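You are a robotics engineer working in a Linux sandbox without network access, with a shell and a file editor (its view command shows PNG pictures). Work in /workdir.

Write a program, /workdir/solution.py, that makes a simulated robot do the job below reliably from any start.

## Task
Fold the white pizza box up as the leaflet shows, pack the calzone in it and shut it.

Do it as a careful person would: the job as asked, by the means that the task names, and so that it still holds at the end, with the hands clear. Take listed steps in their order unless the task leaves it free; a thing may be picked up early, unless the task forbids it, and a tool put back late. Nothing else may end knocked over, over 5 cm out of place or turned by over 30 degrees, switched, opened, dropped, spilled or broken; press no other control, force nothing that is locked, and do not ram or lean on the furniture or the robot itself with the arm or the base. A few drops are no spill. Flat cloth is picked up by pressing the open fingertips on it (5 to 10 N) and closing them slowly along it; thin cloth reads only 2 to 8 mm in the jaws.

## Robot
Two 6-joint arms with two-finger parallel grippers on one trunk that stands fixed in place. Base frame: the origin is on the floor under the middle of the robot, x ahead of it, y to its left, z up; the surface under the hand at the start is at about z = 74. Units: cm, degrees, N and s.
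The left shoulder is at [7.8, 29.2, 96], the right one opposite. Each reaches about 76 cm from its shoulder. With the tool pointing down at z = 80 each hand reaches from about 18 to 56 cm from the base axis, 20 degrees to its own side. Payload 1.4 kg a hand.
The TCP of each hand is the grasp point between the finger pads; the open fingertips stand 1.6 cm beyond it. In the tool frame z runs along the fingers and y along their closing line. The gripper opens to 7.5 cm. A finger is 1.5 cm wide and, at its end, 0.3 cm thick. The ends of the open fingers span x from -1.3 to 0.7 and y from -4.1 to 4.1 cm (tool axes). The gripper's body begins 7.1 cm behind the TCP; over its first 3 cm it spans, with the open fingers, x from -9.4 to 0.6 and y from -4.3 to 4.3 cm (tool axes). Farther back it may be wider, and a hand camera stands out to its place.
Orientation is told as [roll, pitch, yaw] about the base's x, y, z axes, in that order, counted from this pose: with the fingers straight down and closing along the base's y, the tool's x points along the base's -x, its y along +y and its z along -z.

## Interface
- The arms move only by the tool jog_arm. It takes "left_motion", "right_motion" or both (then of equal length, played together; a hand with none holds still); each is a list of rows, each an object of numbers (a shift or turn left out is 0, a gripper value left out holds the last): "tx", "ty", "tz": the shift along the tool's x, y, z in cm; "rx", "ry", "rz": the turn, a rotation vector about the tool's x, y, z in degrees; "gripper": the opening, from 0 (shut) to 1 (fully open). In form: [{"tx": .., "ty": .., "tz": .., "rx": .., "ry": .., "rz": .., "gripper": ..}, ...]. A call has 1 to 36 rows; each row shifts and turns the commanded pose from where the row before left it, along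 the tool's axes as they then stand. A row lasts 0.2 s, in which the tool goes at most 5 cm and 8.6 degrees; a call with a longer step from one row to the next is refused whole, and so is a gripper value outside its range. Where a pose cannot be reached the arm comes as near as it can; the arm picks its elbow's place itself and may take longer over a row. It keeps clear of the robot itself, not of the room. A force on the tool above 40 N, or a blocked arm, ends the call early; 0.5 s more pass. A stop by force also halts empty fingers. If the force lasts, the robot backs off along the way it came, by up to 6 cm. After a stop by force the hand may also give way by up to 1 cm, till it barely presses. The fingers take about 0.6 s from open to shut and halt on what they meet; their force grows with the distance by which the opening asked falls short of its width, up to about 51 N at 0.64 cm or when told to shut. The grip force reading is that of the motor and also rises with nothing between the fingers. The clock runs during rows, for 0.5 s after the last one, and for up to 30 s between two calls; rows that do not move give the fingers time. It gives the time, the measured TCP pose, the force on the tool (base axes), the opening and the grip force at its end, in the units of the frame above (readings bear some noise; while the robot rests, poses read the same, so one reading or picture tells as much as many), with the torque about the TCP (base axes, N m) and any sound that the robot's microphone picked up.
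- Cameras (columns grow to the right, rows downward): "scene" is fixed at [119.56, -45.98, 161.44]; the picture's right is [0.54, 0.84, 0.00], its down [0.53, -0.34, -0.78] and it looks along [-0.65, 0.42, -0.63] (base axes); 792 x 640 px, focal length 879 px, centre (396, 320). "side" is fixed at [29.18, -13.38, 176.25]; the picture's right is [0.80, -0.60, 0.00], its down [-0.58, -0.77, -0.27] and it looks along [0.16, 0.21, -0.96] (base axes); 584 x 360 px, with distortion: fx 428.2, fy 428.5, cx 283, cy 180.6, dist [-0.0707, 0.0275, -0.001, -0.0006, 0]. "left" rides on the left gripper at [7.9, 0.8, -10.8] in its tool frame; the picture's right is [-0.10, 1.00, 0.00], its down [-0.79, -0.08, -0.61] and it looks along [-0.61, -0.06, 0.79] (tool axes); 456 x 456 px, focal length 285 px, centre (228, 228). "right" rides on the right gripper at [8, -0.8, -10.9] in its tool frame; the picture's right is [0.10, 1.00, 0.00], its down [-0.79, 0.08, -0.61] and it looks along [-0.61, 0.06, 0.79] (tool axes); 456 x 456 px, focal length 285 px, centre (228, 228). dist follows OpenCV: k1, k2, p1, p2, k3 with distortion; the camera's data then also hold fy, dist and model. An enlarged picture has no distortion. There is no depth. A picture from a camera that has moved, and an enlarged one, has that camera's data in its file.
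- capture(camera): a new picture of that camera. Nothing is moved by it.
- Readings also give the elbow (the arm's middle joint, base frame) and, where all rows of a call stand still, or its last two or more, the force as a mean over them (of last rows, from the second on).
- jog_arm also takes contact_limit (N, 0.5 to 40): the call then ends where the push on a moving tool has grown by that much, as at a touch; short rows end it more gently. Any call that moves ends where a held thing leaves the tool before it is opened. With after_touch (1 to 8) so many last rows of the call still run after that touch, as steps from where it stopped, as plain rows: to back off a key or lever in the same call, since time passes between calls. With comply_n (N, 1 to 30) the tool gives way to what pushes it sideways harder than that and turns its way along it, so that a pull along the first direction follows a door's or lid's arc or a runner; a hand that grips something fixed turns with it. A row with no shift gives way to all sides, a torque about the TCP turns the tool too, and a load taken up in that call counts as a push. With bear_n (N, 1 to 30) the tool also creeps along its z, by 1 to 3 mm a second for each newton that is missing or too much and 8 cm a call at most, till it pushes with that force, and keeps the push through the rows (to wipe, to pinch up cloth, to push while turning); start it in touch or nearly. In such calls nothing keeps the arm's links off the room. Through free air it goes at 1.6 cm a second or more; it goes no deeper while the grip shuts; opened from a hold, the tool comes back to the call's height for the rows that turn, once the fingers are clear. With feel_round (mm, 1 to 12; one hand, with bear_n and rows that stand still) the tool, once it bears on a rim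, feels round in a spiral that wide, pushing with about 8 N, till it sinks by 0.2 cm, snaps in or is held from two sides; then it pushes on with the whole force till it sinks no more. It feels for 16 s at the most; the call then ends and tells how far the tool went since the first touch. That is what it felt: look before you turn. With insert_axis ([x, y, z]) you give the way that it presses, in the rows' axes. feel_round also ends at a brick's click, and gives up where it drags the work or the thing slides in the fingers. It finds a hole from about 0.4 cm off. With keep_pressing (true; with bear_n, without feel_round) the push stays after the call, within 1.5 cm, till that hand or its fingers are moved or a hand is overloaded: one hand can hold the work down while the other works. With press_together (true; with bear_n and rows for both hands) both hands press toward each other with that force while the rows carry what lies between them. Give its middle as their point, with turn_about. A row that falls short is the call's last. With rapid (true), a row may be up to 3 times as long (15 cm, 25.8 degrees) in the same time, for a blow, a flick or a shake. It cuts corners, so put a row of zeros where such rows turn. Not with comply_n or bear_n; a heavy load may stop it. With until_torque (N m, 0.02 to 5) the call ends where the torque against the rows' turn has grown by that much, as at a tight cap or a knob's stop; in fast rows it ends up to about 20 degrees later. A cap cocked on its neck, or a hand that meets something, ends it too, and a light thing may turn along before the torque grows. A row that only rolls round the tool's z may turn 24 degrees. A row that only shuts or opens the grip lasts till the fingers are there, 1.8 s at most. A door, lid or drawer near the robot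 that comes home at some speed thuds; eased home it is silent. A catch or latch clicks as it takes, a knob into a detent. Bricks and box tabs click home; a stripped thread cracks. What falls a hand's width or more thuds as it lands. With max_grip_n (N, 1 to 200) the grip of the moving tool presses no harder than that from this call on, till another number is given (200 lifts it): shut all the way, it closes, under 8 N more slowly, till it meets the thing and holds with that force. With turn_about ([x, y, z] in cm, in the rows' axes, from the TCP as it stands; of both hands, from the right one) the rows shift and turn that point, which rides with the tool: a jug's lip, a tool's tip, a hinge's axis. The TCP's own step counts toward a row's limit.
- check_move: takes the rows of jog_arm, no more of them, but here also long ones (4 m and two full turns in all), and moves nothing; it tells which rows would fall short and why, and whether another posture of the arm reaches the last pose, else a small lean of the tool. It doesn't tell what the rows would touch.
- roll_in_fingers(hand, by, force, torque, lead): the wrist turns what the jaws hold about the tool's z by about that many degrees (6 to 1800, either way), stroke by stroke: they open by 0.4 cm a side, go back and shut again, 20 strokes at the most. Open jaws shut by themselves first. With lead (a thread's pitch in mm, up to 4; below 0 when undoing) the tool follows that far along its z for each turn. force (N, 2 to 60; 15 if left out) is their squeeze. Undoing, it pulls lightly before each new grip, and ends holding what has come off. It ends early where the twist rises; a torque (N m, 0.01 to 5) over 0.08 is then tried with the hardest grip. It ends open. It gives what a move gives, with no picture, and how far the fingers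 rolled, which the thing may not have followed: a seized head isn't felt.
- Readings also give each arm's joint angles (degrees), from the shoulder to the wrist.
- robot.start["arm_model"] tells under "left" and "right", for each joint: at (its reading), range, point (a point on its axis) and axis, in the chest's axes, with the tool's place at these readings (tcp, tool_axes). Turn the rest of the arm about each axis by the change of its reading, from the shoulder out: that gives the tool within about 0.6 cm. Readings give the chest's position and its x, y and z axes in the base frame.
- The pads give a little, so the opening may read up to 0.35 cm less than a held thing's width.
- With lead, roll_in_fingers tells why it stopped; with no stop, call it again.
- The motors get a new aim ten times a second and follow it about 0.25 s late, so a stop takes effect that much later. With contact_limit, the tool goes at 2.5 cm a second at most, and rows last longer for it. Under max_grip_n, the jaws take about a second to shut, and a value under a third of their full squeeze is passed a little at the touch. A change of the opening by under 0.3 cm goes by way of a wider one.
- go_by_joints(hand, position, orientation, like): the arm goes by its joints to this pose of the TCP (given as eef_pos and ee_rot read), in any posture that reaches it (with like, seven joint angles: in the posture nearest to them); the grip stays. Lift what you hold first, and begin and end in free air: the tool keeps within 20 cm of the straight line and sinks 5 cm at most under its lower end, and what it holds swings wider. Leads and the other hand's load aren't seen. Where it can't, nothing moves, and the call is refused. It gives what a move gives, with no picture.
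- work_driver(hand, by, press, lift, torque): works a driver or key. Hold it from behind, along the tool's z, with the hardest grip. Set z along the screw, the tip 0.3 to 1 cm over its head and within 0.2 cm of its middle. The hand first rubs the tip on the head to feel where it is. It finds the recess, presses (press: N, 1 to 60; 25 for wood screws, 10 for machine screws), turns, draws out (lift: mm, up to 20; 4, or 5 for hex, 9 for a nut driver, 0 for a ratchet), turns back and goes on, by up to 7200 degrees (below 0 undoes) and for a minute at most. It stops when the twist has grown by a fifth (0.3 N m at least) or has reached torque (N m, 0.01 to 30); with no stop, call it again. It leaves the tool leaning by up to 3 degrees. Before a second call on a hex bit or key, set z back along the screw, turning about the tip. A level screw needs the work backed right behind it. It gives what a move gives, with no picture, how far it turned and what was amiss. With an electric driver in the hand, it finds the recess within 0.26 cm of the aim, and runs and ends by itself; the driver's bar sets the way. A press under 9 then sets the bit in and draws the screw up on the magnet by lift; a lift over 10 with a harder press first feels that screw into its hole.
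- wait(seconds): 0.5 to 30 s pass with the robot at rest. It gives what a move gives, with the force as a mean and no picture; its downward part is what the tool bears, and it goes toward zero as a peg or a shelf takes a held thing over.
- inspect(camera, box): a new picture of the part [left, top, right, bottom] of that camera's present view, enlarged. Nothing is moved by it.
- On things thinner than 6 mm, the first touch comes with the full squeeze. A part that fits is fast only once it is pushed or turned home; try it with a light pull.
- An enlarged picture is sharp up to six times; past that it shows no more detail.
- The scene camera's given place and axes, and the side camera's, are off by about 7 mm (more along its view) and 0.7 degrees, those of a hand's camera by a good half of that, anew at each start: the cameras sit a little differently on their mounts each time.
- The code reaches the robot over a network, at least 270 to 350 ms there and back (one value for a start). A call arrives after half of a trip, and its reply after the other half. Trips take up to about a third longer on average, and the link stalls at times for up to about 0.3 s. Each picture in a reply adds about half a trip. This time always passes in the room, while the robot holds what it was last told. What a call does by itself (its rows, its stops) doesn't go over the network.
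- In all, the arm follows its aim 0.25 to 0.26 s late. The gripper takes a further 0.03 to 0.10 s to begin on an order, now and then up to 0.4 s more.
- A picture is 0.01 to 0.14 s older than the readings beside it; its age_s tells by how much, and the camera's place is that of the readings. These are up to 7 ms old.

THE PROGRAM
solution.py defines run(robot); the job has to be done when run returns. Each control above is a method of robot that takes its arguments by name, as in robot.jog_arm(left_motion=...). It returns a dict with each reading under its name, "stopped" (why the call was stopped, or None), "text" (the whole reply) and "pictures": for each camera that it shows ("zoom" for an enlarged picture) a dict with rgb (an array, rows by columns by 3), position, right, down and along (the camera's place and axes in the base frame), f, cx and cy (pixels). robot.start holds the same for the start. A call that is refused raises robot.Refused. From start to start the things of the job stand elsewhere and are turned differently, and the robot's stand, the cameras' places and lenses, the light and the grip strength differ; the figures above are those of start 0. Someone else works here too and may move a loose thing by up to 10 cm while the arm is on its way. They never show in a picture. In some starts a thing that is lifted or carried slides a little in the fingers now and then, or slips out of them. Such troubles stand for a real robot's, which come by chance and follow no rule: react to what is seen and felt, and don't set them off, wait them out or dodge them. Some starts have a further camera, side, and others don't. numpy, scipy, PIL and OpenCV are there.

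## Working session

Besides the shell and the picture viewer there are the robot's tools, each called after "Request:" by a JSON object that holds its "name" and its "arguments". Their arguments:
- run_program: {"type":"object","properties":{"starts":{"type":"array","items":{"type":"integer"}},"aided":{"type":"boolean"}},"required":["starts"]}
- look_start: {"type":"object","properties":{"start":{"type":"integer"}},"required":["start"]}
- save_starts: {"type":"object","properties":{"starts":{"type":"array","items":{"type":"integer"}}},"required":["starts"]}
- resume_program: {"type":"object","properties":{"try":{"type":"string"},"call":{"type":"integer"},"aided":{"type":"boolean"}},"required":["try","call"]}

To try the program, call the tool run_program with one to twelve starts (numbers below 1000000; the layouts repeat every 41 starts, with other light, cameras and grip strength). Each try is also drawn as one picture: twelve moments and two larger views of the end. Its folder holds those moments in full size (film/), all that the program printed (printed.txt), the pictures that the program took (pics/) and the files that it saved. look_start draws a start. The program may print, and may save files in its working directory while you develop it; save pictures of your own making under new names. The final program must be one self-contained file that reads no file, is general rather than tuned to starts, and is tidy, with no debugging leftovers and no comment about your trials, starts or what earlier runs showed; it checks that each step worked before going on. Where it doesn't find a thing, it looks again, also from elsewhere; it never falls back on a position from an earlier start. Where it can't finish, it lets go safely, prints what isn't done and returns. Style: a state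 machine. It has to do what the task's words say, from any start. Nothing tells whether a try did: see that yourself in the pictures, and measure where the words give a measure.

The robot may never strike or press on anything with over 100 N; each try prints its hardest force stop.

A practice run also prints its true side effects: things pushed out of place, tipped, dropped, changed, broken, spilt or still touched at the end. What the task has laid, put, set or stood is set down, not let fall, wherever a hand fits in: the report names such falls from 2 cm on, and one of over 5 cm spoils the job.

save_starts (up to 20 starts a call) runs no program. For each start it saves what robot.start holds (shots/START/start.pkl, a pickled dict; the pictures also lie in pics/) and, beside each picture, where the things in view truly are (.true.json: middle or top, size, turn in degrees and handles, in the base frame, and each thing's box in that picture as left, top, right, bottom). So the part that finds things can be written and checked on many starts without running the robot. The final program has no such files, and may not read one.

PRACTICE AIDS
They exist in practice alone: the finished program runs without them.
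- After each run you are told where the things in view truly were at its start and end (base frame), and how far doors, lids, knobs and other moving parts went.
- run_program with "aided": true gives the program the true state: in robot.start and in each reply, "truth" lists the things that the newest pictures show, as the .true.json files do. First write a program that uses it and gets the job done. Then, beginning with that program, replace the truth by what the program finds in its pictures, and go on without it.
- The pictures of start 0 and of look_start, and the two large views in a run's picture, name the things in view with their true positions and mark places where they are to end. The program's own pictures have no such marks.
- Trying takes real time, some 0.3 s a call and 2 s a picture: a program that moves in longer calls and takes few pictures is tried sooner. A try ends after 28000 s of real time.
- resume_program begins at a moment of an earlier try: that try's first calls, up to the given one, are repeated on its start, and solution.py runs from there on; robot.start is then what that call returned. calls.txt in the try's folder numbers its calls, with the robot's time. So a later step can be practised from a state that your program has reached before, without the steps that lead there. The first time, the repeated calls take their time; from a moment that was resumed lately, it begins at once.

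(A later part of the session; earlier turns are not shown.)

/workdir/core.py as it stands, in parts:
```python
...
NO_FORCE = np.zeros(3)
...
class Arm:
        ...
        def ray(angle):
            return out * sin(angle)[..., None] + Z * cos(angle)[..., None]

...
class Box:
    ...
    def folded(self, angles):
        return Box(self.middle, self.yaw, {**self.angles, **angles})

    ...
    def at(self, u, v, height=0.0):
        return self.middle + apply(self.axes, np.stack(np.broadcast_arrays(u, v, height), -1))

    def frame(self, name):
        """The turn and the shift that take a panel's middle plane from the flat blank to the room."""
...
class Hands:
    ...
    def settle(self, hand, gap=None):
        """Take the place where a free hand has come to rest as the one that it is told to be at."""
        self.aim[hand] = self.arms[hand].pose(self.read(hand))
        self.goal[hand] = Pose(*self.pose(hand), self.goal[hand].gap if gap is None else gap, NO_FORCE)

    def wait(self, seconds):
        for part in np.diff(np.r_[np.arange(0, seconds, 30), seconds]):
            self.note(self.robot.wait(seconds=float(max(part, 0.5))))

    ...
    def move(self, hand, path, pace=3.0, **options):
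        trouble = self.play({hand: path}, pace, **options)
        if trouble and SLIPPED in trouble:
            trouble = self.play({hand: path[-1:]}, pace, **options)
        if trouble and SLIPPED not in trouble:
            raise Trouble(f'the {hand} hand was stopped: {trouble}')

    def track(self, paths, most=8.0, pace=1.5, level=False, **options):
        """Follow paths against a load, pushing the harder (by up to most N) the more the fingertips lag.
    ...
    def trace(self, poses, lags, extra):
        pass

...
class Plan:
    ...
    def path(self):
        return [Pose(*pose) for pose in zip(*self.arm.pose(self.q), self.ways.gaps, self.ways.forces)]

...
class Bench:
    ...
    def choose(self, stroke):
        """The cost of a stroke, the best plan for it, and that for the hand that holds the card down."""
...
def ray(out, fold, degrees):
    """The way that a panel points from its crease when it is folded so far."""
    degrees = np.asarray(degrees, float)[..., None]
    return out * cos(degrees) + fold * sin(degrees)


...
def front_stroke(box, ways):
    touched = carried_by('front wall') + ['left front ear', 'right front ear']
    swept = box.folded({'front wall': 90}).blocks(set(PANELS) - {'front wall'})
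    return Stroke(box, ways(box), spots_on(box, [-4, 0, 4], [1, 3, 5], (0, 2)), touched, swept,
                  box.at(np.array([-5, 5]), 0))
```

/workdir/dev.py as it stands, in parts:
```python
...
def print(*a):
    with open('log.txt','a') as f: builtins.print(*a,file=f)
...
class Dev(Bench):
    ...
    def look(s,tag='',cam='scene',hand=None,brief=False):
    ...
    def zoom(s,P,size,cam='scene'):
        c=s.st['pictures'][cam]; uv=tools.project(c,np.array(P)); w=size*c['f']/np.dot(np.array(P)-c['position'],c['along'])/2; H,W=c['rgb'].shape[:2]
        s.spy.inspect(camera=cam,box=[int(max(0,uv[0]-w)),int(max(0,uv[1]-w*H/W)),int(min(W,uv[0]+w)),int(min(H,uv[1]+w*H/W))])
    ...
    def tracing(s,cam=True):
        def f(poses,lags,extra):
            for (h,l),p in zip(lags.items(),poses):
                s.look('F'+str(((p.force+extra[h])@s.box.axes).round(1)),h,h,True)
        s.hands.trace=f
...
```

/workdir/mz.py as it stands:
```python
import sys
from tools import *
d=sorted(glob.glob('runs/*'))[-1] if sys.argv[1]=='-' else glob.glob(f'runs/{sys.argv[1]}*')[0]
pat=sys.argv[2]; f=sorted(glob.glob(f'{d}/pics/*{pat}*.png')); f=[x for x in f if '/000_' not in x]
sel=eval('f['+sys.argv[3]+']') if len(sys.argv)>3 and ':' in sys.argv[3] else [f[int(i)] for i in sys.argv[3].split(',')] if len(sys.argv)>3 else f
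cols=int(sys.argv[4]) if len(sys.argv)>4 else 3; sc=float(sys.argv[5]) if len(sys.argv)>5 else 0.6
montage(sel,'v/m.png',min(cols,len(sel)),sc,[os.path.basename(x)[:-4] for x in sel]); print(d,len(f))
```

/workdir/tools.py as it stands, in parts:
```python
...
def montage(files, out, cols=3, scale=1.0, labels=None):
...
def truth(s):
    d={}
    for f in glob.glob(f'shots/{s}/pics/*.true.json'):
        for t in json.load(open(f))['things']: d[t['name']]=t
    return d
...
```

Request:
{"name": "resume_program", "arguments": {"try": "044_start22", "call": 430, "aided": true}}

```text
start 22: the program ran to its end; ended at 906 s after 13 calls; force stops 0; side effects: takeout box front is still touched; takeout box roll is still touched; takeout box inner is still touched; picture: runs/045_start22/film.png
truly, at the start (base frame, cm): white pizza box middle [38.5, 2.6, 74.1], turned 48.0 degrees; calzone middle [62.6, -18.0, 76.7], turned -144.0 degrees; white pizza box inside top [38.4, 2.7, 74.3], turned 48.0 degrees; white pizza box back wall middle [29.8, 10.5, 74.1], turned to -0.0 degrees (shut 90.0, open 0.0); white pizza box right back ear middle [37.4, 18.9, 74.1], turned to 0.0 degrees (shut 90.0, open 0.0); white pizza box lid middle [21.4, 18.1, 74.1], turned to 0.0 degrees (shut 90.0, open 0.0); white pizza box right lid wing middle [28.1, 26.0, 74.1], turned to 0.0 degrees (shut 90.0, open 0.0); white pizza box left back ear middle [22.2, 2.1, 74.1], turned to 0.0 degrees (shut 90.0, open 0.0); white pizza box right side middle [46.1, 11.0, 74.1], turned to 0.0 degrees (shut 90.0, open 0.0); white pizza box left lid wing middle [14.2, 10.7, 74.1], turned to 0.0 degrees (shut 90.0, open 0.0); white pizza box left side middle [30.9,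 -5.8, 74.1], turned to 0.0 degrees (shut 90.0, open 0.0); white pizza box left front ear middle [39.6, -13.7, 74.1], turned to -0.0 degrees (shut 90.0, open 0.0); white pizza box lid flap middle [13.4, 25.4, 74.1], turned to 0.0 degrees (shut 90.0, open 0.0); white pizza box front wall middle [47.3, -5.4, 74.1], turned to -0.0 degrees (shut 90.0, open 0.0); white pizza box right front ear middle [54.8, 3.1, 74.1], turned to -0.0 degrees (shut 90.0, open 0.0); white pizza box wall top middle [49.5, -7.4, 74.1], turned to -0.0 degrees (shut 90.0, open 0.0)
truly, at the end (base frame, cm): white pizza box middle [37.9, 3.7, 74.1], turned 39.0 degrees; calzone middle [62.6, -18.0, 76.7], turned -144.0 degrees; white pizza box inside top [37.8, 3.8, 74.3], turned 39.0 degrees; white pizza box wall top middle [43.5, -3.1, 79.6], turned to 56.2 degrees (shut 90.0, open 0.0); white pizza box inner wall middle [43.2, -2.8, 77.2], turned to 120.3 degrees (shut 90.0, open 0.0); white pizza box front wall middle [43.7, -3.4, 76.8], turned to 90.4 degrees (shut 90.0, open 0.0); white pizza box right front ear middle [47.9, 0.5, 76.9], turned to 90.0 degrees (shut 90.0, open 0.0); white pizza box left front ear middle [39.0, -6.8, 76.9], turned to 90.0 degrees (shut 90.0, open 0.0); white pizza box right side middle [44.6, 9.2, 76.8], turned to 88.5 degrees (shut 90.0, open 0.0); white pizza box left side middle [31.1, -1.9, 76.8], turned to 88.5 degrees (shut 90.0, open 0.0); white pizza box right back ear middle [36.9, 14.0, 76.9], turned to 95.4 degrees (shut 90.0, open 0.0); white pizza box left back ear middle [27.8, 6.7, 76.9], turned to 91.6 degrees (shut 90.0, open 0.0); white pizza box back wall middle [30.4, 12.8, 74.1], turned to 0.0 degrees (shut 90.0, open 0.0); serving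 board middle [62.6, -17.9, 74.6], turned 126.0 degrees; white pizza box lid middle [23.2, 21.5, 74.1], turned to -0.0 degrees (shut 90.0, open 0.0); white pizza box right lid wing middle [30.9, 28.3, 74.2], turned to 0.1 degrees (shut 90.0, open 0.0)
truly, parts that move: white pizza box back wall turns from 90 (shut) to 0 (open) degrees: -0 at the start, -0.1 to 0.4 on the way, 0 at the end; white pizza box right back ear turns from 90 (shut) to 0 (open) degrees: 0 at the start, 0 to 95.5 on the way, 95.4 at the end; white pizza box lid turns from 90 (shut) to 0 (open) degrees: 0 at the start, 0 to 0 on the way, -0 at the end; white pizza box right lid wing turns from 90 (shut) to 0 (open) degrees: 0 at the start, 0 to 0.1 on the way, 0.1 at the end; white pizza box left back ear turns from 90 (shut) to 0 (open) degrees: 0 at the start, 0 to 91.9 on the way, 91.6 at the end; white pizza box right side turns from 90 (shut) to 0 (open) degrees: 0 at the start, 0 to 88.5 on the way, 88.5 at the end; white pizza box left lid wing turns from 90 (shut) to 0 (open) degrees: 0 at the start, 0 to 0.1 on the way, 0.1 at the end; white pizza box left side turns from 90 (shut) to 0 (open) degrees: 0 at the start, 0 to 88.5 on the way, 88.5 at the end
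```

```bash
cd /workdir; ./lg | cut -c1-190 | sed 's/ ls=.*//' ; python3 mz.py - zoom : 2 0.6
```

```text
/workdir/runs/045_start22
#431 t886   box(38.1,3.7,39.2,0) fw=90 wt=58 iw=121
3
   left cost 7.9 z [-0.41 -0.5  -0.77] x [-0.91  0.15  0.39] pin None
[ 6.   -8.7   6.34]
#434 t892 over l tip(6.2 -8.8 6.9) goal(6.1 -8.7 6.8) F(-1 3 1) g0.0 box(38.1,3.7,38.8,0) fw=90 wt=59 iw=121
#436 t895 loose r tip(0.1 -8.9 2.8) goal(0.2 -8.8 2.7) F(-1 -0 -1) g0.84 box(38.1,3.5,39.2,0) fw=90 wt=54 iw=119
#438 t898 push 8 l tip(6.5 -8.8 5.7) goal(6.1 -8.7 6.3) F(-1 2 7) g0.0 box(37.9,3.4,40.6,0) fw=90 wt=54 iw=117
#440 t901 push 16 l tip(6.5 -8.8 5.5) goal(6.2 -8.8 6.3) F(1 -1 14) g0.0 box(37.9,3.6,39.7,0) fw=90 wt=56 iw=116
#442 t903 push 24 l tip(6.2 -8.7 5.1) goal(6.1 -8.9 6.3) F(2 -0 22) g0.0 box(37.9,3.7,39.7,0) fw=90 wt=56 iw=120
  !! 443 ['stopped in row 5 (left hand): the arm was blocked; the commanded pose is now the measured one']
TROUBLE the left hand was stopped: stopped in row 5 (left hand): the arm was blocked; the commanded pose is now the measured oneTraceback (most recent call last):
  File "/workdir/mz.py", line 7, in <module>
    montage(sel,'v/m.png',min(cols,len(sel)),sc,[os.path.basename(x)[:-4] for x in sel]); print(d,len(f))
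    ~~~~~~~^^^^^^^^^^^^^^^^^^^^^^^^^^^^^^^^^^^^^^^^^^^^^^^^^^^^^^^^^^^^^^^^^^^^^^^^^^^^^
  File "/workdir/tools.py", line 6, in montage
    h=max(i.shape[0] for i in ims); w=max(i.shape[1] for i in ims)
ValueError: max() iterable argument is empty
```

```bash
cd /workdir && cat > solution.py <<'E'
import sys; sys.path.insert(0,'/workdir')
from dev import *
def run(robot):
    b=Dev(robot,base=442); H=b.hands; h='right'
    b.zoom(b.box.at(3,-8.8,4.5),16); b.zoom(b.box.at(3,-8.8,4.5),22,'side'); b.look('','left right')
    for k in ('front wall','wall top','inner wall'): print(b.spy.truth[k])
E
```

```text
(no output)
```

Request:
{"name": "resume_program", "arguments": {"try": "045_start22", "call": 442, "aided": true}}

```text
start 22: the program ran to its end; ended at 907 s after 5 calls; force stops 0; side effects: takeout box front is still touched; takeout box inner is still touched; takeout box roll is still touched; picture: runs/046_start22/film.png
truly, at the start (base frame, cm): white pizza box middle [38.5, 2.6, 74.1], turned 48.0 degrees; calzone middle [62.6, -18.0, 76.7], turned -144.0 degrees; white pizza box inside top [38.4, 2.7, 74.3], turned 48.0 degrees; white pizza box back wall middle [29.8, 10.5, 74.1], turned to -0.0 degrees (shut 90.0, open 0.0); white pizza box right back ear middle [37.4, 18.9, 74.1], turned to 0.0 degrees (shut 90.0, open 0.0); white pizza box lid middle [21.4, 18.1, 74.1], turned to 0.0 degrees (shut 90.0, open 0.0); white pizza box right lid wing middle [28.1, 26.0, 74.1], turned to 0.0 degrees (shut 90.0, open 0.0); white pizza box left back ear middle [22.2, 2.1, 74.1], turned to 0.0 degrees (shut 90.0, open 0.0); white pizza box right side middle [46.1, 11.0, 74.1], turned to 0.0 degrees (shut 90.0, open 0.0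); white pizza box left lid wing middle [14.2, 10.7, 74.1], turned to 0.0 degrees (shut 90.0, open 0.0); white pizza box left side middle [30.9, -5.8, 74.1], turned to 0.0 degrees (shut 90.0, open 0.0); white pizza box left front ear middle [39.6, -13.7, 74.1], turned to -0.0 degrees (shut 90.0, open 0.0); white pizza box lid flap middle [13.4, 25.4, 74.1], turned to 0.0 degrees (shut 90.0, open 0.0); white pizza box front wall middle [47.3, -5.4, 74.1], turned to -0.0 degrees (shut 90.0, open 0.0); white pizza box right front ear middle [54.8, 3.1, 74.1], turned to -0.0 degrees (shut 90.0, open 0.0); white pizza box wall top middle [49.5, -7.4, 74.1], turned to -0.0 degrees (shut 90.0, open 0.0)
truly, at the end (base frame, cm): white pizza box middle [37.9, 3.7, 74.2], turned 39.0 degrees; calzone middle [62.6, -18.0, 76.7], turned -144.0 degrees; white pizza box inside top [37.8, 3.8, 74.3], turned 39.0 degrees; white pizza box wall top middle [43.5, -3.2, 79.6], turned to 55.9 degrees (shut 90.0, open 0.0); white pizza box inner wall middle [43.2, -2.8, 77.2], turned to 120.4 degrees (shut 90.0, open 0.0); white pizza box front wall middle [43.7, -3.4, 76.8], turned to 90.4 degrees (shut 90.0, open 0.0); white pizza box right front ear middle [47.9, 0.5, 76.9], turned to 90.0 degrees (shut 90.0, open 0.0); white pizza box left front ear middle [39.0, -6.8, 76.9], turned to 90.0 degrees (shut 90.0, open 0.0); white pizza box right side middle [44.6, 9.2, 76.8], turned to 88.5 degrees (shut 90.0, open 0.0); white pizza box left side middle [31.1, -1.9, 76.8], turned to 88.5 degrees (shut 90.0, open 0.0); white pizza box right back ear middle [36.9, 13.9, 76.9], turned to 95.4 degrees (shut 90.0, open 0.0); white pizza box left back ear middle [27.8, 6.7, 76.9], turned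 to 91.6 degrees (shut 90.0, open 0.0); white pizza box back wall middle [30.4, 12.8, 74.2], turned to -0.1 degrees (shut 90.0, open 0.0); serving board middle [62.6, -17.9, 74.6], turned 126.0 degrees; white pizza box lid middle [23.2, 21.5, 74.2], turned to 0.0 degrees (shut 90.0, open 0.0); white pizza box right lid wing middle [30.9, 28.3, 74.2], turned to 0.1 degrees (shut 90.0, open 0.0)
truly, parts that move: white pizza box back wall turns from 90 (shut) to 0 (open) degrees: -0 at the start, -0.1 to 0.4 on the way, -0.1 at the end; white pizza box right back ear turns from 90 (shut) to 0 (open) degrees: 0 at the start, 0 to 95.5 on the way, 95.4 at the end; white pizza box lid turns from 90 (shut) to 0 (open) degrees: 0 at the start, 0 to 0 on the way, 0 at the end; white pizza box right lid wing turns from 90 (shut) to 0 (open) degrees: 0 at the start, 0 to 0.1 on the way, 0.1 at the end; white pizza box left back ear turns from 90 (shut) to 0 (open) degrees: 0 at the start, 0 to 91.9 on the way, 91.6 at the end; white pizza box right side turns from 90 (shut) to 0 (open) degrees: 0 at the start, 0 to 88.5 on the way, 88.5 at the end; white pizza box left lid wing turns from 90 (shut) to 0 (open) degrees: 0 at the start, 0 to 0.1 on the way, 0.1 at the end; white pizza box left side turns from 90 (shut) to 0 (open) degrees: 0 at the start, 0 to 88.5 on the way, 88.5 at the end
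```

```bash
cd /workdir && d=$(ls -d runs/* | tail -1); cut -c1-500 $d/log.txt; python3 - <<E
from tools import *
f=sorted(glob.glob('$d/pics/*.png'))[-4:]; print(f)
ims=[cv2.imread(x) for x in f]; ims=[cv2.resize(i,None,fx=456/i.shape[0],fy=456/i.shape[0]) for i in ims]
montage(ims,'v/m.png',2)
E
```

```text
#443 t904   box(37.9,3.7,39.7,0) fw=90 wt=56 iw=120 ls=88 lfe=90 lbe=92 rs=88 rfe=90
#447 t904   box(37.9,3.7,39.7,0) fw=90 wt=56 iw=120 ls=88 lfe=90 lbe=92 rs=88 rfe=90 rbe=95
{'name': 'white pizza box front wall', 'centre': [43.7, -3.4, 76.8], 'moves': 'turns', 'axis': [-0.77, -0.63, 0.0], 'pivot': [43.7, -3.4, 74.1], 'now': 90.4, 'shut_open': [90.0, 0.0]}
{'name': 'white pizza box wall top', 'centre': [43.5, -3.1, 79.6], 'moves': 'turns', 'axis': [-0.77, -0.63, 0.0], 'pivot': [43.7, -3.4, 79.4], 'now': 55.9, 'shut_open': [90.0, 0.0]}
{'name': 'white pizza box inner wall', 'centre': [43.2, -2.8, 77.2], 'handles': [[43.1, -2.7, 75.4]], 'moves': 'turns', 'axis': [-0.77, -0.63, 0.0], 'pivot': [43.3, -2.9, 79.8], 'now': 120.4, 'shut_open': [90.0, 0.0]}
['runs/046_start22/pics/502_zoom.png', 'runs/046_start22/pics/503_zoom.png', 'runs/046_start22/pics/504_left.png', 'runs/046_start22/pics/505_right.png']
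```

View /workdir/v/m.png

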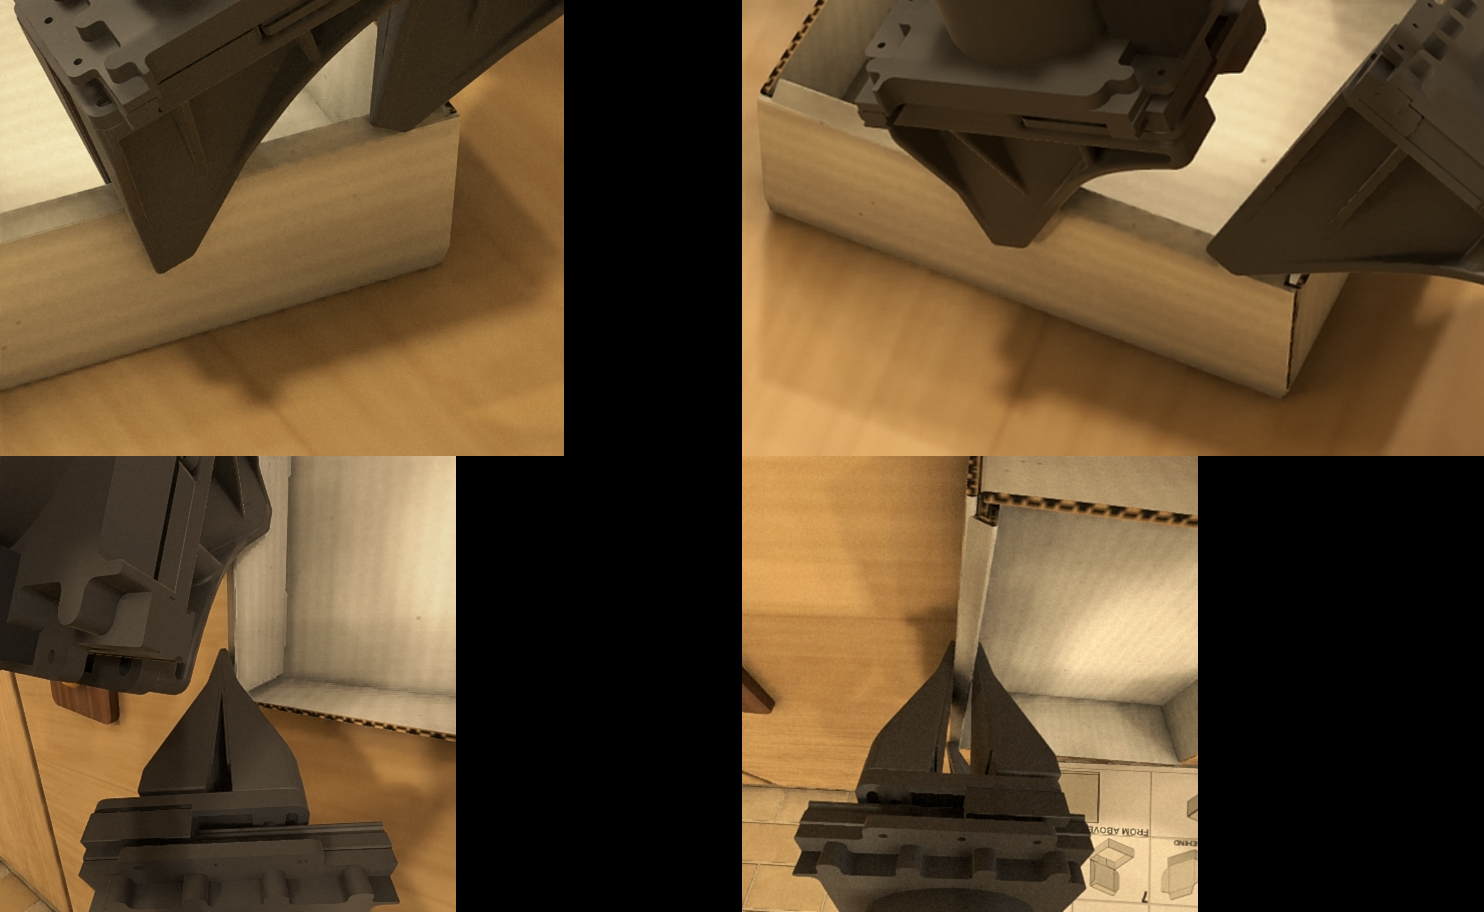

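```bash
cd /workdir && cat > solution.py <<'E'
import sys; sys.path.insert(0,'/workdir')
from dev import *
def run(robot):
    b=Dev(robot,base=381); H=b.hands; h='right'
    try:
        H.goal[h]=g=H.goal[h]._replace(gap=0); B=b.box
        l=H.goal['left']; H.move('left',[l._replace(gap=0,force=-Z*8)]); b.look('pin','left','left')
        u0=(g.tip-B.middle)@B.u
        def pt(top,inner,d=2.0):
            axes,shift=B.folded({'front wall':90,'wall top':top,'inner wall':inner}).frame('inner wall')
            return shift+axes@[u0,-15.12-d,-.15]-axes[:,2]*.5
        b.tracing()
        for top,inner,F in ((13,48,5),(15,52,8),(18,54,11),(30,54,12),(45,54,12),(60,54,12),(75,54,12)):
            f=ray(-B.v,Z,90+top+inner+90-30)*F
            H.move(h,[g._replace(tip=pt(top,inner),force=f)]*2,1); H.trace([H.goal[h]],{h:0},{h:0})
        b.look('end',h,h); H.wait(3)
        H.move(h,[g._replace(tip=g.tip+Z*1.5-B.v*1),g._replace(tip=g.tip+Z*3-B.v*4),g._replace(tip=g.tip+Z*3-B.v*8)],1.5); H.settle(h); b.look('free')
        p=b.choose(front_stroke(b.box,roll_ways))[1]; P=p.path
        H.move(h,[P[0]]); H.settle(h)
        H.move(h,P[1:2]); H.settle(h); H.move(h,P[2:4],1.0); H.track({h:P[4:]},6,max_grip_n=25)
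        H.move(h,[H.goal[h]._replace(gap=0)]*5,max_grip_n=40); b.look('squeezed',h,h)
        H.move(h,[P[-1]._replace(gap=3,force=NO_FORCE)]*3+[P[-1]._replace(gap=3,force=NO_FORCE,tip=P[-1].tip+Z*8)]); H.settle(h); b.look('done'); b.zoom(b.box.at(0,-8,3),30)
    except Trouble as e: print('TROUBLE',e)
E
```

```text
(no output)
```

Request:
{"name": "resume_program", "arguments": {"try": "042_start22", "call": 381, "aided": true}}

```text
start 22: the program ran to its end; ended at 866 s after 43 calls; force stops 0; side effects: takeout box is still touched; takeout box roll is still touched; takeout box inner is still touched; picture: runs/047_start22/film.png
truly, at the start (base frame, cm): white pizza box middle [38.5, 2.6, 74.1], turned 48.0 degrees; calzone middle [62.6, -18.0, 76.7], turned -144.0 degrees; white pizza box inside top [38.4, 2.7, 74.3], turned 48.0 degrees; white pizza box back wall middle [29.8, 10.5, 74.1], turned to -0.0 degrees (shut 90.0, open 0.0); white pizza box right back ear middle [37.4, 18.9, 74.1], turned to 0.0 degrees (shut 90.0, open 0.0); white pizza box lid middle [21.4, 18.1, 74.1], turned to 0.0 degrees (shut 90.0, open 0.0); white pizza box right lid wing middle [28.1, 26.0, 74.1], turned to 0.0 degrees (shut 90.0, open 0.0); white pizza box left back ear middle [22.2, 2.1, 74.1], turned to 0.0 degrees (shut 90.0, open 0.0); white pizza box right side middle [46.1, 11.0, 74.1], turned to 0.0 degrees (shut 90.0, open 0.0); white pizza box left lid wing middle [14.2, 10.7, 74.1], turned to 0.0 degrees (shut 90.0, open 0.0); white pizza box left side middle [30.9, -5.8, 74.1], turned to 0.0 degrees (shut 90.0, open 0.0); white pizza box left front ear middle [39.6, -13.7, 74.1], turned to -0.0 degrees (shut 90.0, open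 0.0); white pizza box lid flap middle [13.4, 25.4, 74.1], turned to 0.0 degrees (shut 90.0, open 0.0); white pizza box front wall middle [47.3, -5.4, 74.1], turned to -0.0 degrees (shut 90.0, open 0.0); white pizza box right front ear middle [54.8, 3.1, 74.1], turned to -0.0 degrees (shut 90.0, open 0.0); white pizza box wall top middle [49.5, -7.4, 74.1], turned to -0.0 degrees (shut 90.0, open 0.0)
truly, at the end (base frame, cm): white pizza box middle [38.0, 3.8, 74.1], turned 39.0 degrees; calzone middle [62.6, -18.0, 76.7], turned -144.0 degrees; white pizza box inside top [37.9, 3.9, 74.3], turned 39.0 degrees; white pizza box inner wall middle [43.1, -2.4, 80.6], turned to 61.8 degrees (shut 90.0, open 0.0); white pizza box wall top middle [44.8, -4.4, 79.6], turned to 28.5 degrees (shut 90.0, open 0.0); white pizza box front wall middle [44.3, -3.9, 76.7], turned to 73.5 degrees (shut 90.0, open 0.0); white pizza box left front ear middle [39.0, -6.6, 77.0], turned to 93.7 degrees (shut 90.0, open 0.0); white pizza box right back ear middle [37.2, 14.1, 76.9], turned to 95.5 degrees (shut 90.0, open 0.0); white pizza box left back ear middle [28.0, 6.8, 77.0], turned to 91.9 degrees (shut 90.0, open 0.0); white pizza box right front ear middle [48.0, 0.8, 76.9], turned to 93.4 degrees (shut 90.0, open 0.0); white pizza box back wall middle [30.5, 12.9, 74.1], turned to 0.1 degrees (shut 90.0, open 0.0); white pizza box right side middle [44.8, 9.4, 76.8], turned to 87.5 degrees (shut 90.0, open 0.0); white pizza box left side middle [31.2, -1.8, 76.8], turned to 86.3 degrees (shut 90.0, open 0.0); white pizza box lid middle [23.4, 21.7, 74.2], turned to -0.1 degrees (shut 90.0, open 0.0); white pizza box right lid wing middle [31.1, 28.5, 74.2], turned to 0.1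 degrees (shut 90.0, open 0.0); white pizza box left lid wing middle [15.2, 15.4, 74.2], turned to 0.1 degrees (shut 90.0, open 0.0)
truly, parts that move: white pizza box back wall turns from 90 (shut) to 0 (open) degrees: -0 at the start, -0.1 to 0.1 on the way, 0.1 at the end; white pizza box right back ear turns from 90 (shut) to 0 (open) degrees: 0 at the start, 0 to 95.6 on the way, 95.5 at the end; white pizza box lid turns from 90 (shut) to 0 (open) degrees: 0 at the start, -0.1 to 0.1 on the way, -0.1 at the end; white pizza box right lid wing turns from 90 (shut) to 0 (open) degrees: 0 at the start, 0 to 0.1 on the way, 0.1 at the end; white pizza box left back ear turns from 90 (shut) to 0 (open) degrees: 0 at the start, 0 to 92 on the way, 91.9 at the end; white pizza box right side turns from 90 (shut) to 0 (open) degrees: 0 at the start, 0 to 87.5 on the way, 87.5 at the end; white pizza box left lid wing turns from 90 (shut) to 0 (open) degrees: 0 at the start, 0 to 0.1 on the way, 0.1 at the end; white pizza box left side turns from 90 (shut) to 0 (open) degrees: 0 at the start, 0 to 86.3 on the way, 86.3 at the end
```

```bash
cd /workdir; ./lg | cut -c1-190 | sed 's/ ls=.*//'
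```

```text
/workdir/runs/047_start22
#382 t819   box(38.1,3.8,39.2,0) fw=91 wt=12 iw=45
#384 t822 pin l tip(0.1 3.2 0.2) goal(0.0 3.1 0.3) F(-0 -0 21) g0.0 box(38.1,3.8,39.2,0) fw=91 wt=12 iw=45
#386 F[-0.   4.3 -2.6] tip [-3.5 -6.9  6.8] lag [ 0.2 -0.7  0.8] fw=91 wt=15 iw=51 lfe=103 rfe=106 
#388 F[-0.   6.4 -4.8] tip [-3.6 -6.6  6.8] lag [ 0.2 -0.8  0.7] wt=17 lfe=108 rfe=112 
#390 F[ 0.   8.2 -7.4] tip [-3.7 -6.1  6.4] lag [ 0.4 -1.1  0.9] wt=26 iw=56 lfe=113 rfe=118 
#392 F[ 0.   7.1 -9.7] tip [-4.2 -4.9  5.6] lag [ 0.9 -2.1  1.3] wt=34 iw=65 lfe=112 rfe=116 
#394 F[ -0.    4.3 -11.2] tip [-4.  -5.1  5.5] lag [ 0.7 -1.6  0.8]  
#396 F[ -0.    1.3 -11.9] tip [-4.  -5.2  5.4] lag [ 0.7 -1.3  0.2] iw=66 
#398 F[  0.   -1.9 -11.9] tip [-3.9 -5.4  5.3] lag [ 0.6 -1.2 -0.4] iw=67 
#399 t834 end r tip(-3.9 -5.4 5.3) goal(-3.3 -6.6 4.9) F(-2 2 16) g0.0 box(38.0,3.8,39.2,0) fw=92 wt=34 iw=67
#402 t842 free  box(38.0,3.8,39.5,0) fw=52 wt=18 iw=40
#407 F[-0.5  0.9  0.4] tip [-0.5 -9.2  7.9] lag [ 0.5 -1.1  0.8] fw=72 wt=18 iw=42 
#409 F[-0.7 -0.3  1.7] tip [-0.4 -9.4  8.2] lag [ 0.4 -0.9  0.5] fw=70 
#411 F[-0.7 -1.   2.3] tip [-0.2 -9.7  8.5] lag [ 0.3 -0.5  0.3] fw=66 
#413 F[-0.4 -0.6  1.5] tip [-0.1 -8.9  8.6] lag [0.1 0.7 0.1] fw=69 
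#415 F[-0.   0.1  1.2] tip [-0.1 -8.7  8.7] lag [ 0.1  0.5 -0. ] fw=71 
#417 F[ 0.3  0.8 -2.4] tip [-0.2 -7.3  7.5] lag [0.2 0.5 0.1] fw=77 wt=23 iw=54 
  !! 418 ['the left forearm leant on something, up to 7 N']
#419 F[ 1.   0.  -3.5] tip [-0.1 -8.6  6.5] lag [ 0.2  0.9 -0.1] fw=73 wt=28 iw=62 
#421 F[ 1.7  1.2 -4.3] tip [-0.1 -8.5  6.5] lag [ 0.1  0.8 -0.1] fw=74 
#423 F[ 2.3  2.3 -5.2] tip [-0.1 -8.5  6.6] lag [ 0.1  0.8 -0.2]  
  !! 424 ['right hand out of reach, approached as far as the arm can: row 1 (row 1: the arm would meet the other arm; short by 0.8 cm and 0.0 degrees)', 'the left forearm leant on something,
TROUBLE a hand was stopped: out of reach
```

```bash
cd /workdir; ls; wc -l src/*.py dev.py core.py; cat solution.py
```

```text
__pycache__
a1.py
a2.py
a3.py
cm.pkl
core.py
dev.py
fit22.pkl
kin.py
lay.py
lg
lib.py
mk.py
mz.py
o1.txt
o2.txt
pics
runs
s36.py
shots
solution.py
src
start0
t1.py
t2.py
t3.py
t4.py
t5.py
t6.py
t7.py
t8.py
tools.py
v
vis.py
why.py
    78 src/a_base.py
   143 src/b_arm.py
   108 src/c_box.py
   135 src/d_hands.py
   167 src/e_plan.py
   250 src/f_work.py
   160 src/g_folds.py
    78 dev.py
  1041 core.py
  2160 total
import sys; sys.path.insert(0,'/workdir')
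from dev import *
def run(robot):
    b=Dev(robot,base=381); H=b.hands; h='right'
    try:
        H.goal[h]=g=H.goal[h]._replace(gap=0); B=b.box
        l=H.goal['left']; H.move('left',[l._replace(gap=0,force=-Z*8)]); b.look('pin','left','left')
        u0=(g.tip-B.middle)@B.u
        def pt(top,inner,d=2.0):
            axes,shift=B.folded({'front wall':90,'wall top':top,'inner wall':inner}).frame('inner wall')
            return shift+axes@[u0,-15.12-d,-.15]-axes[:,2]*.5
        b.tracing()
        for top,inner,F in ((13,48,5),(15,52,8),(18,54,11),(30,54,12),(45,54,12),(60,54,12),(75,54,12)):
            f=ray(-B.v,Z,90+top+inner+90-30)*F
            H.move(h,[g._replace(tip=pt(top,inner),force=f)]*2,1); H.trace([H.goal[h]],{h:0},{h:0})
        b.look('end',h,h); H.wait(3)
        H.move(h,[g._replace(tip=g.tip+Z*1.5-B.v*1),g._replace(tip=g.tip+Z*3-B.v*4),g._replace(tip=g.tip+Z*3-B.v*8)],1.5); H.settle(h); b.look('free')
        p=b.choose(front_stroke(b.box,roll_ways))[1]; P=p.path
        H.move(h,[P[0]]); H.settle(h)
        H.move(h,P[1:2]); H.settle(h); H.move(h,P[2:4],1.0); H.track({h:P[4:]},6,max_grip_n=25)
        H.move(h,[H.goal[h]._replace(gap=0)]*5,max_grip_n=40); b.look('squeezed',h,h)
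        H.move(h,[P[-1]._replace(gap=3,force=NO_FORCE)]*3+[P[-1]._replace(gap=3,force=NO_FORCE,tip=P[-1].tip+Z*8)]); H.settle(h); b.look('done'); b.zoom(b.box.at(0,-8,3),30)
    except Trouble as e: print('TROUBLE',e)
```

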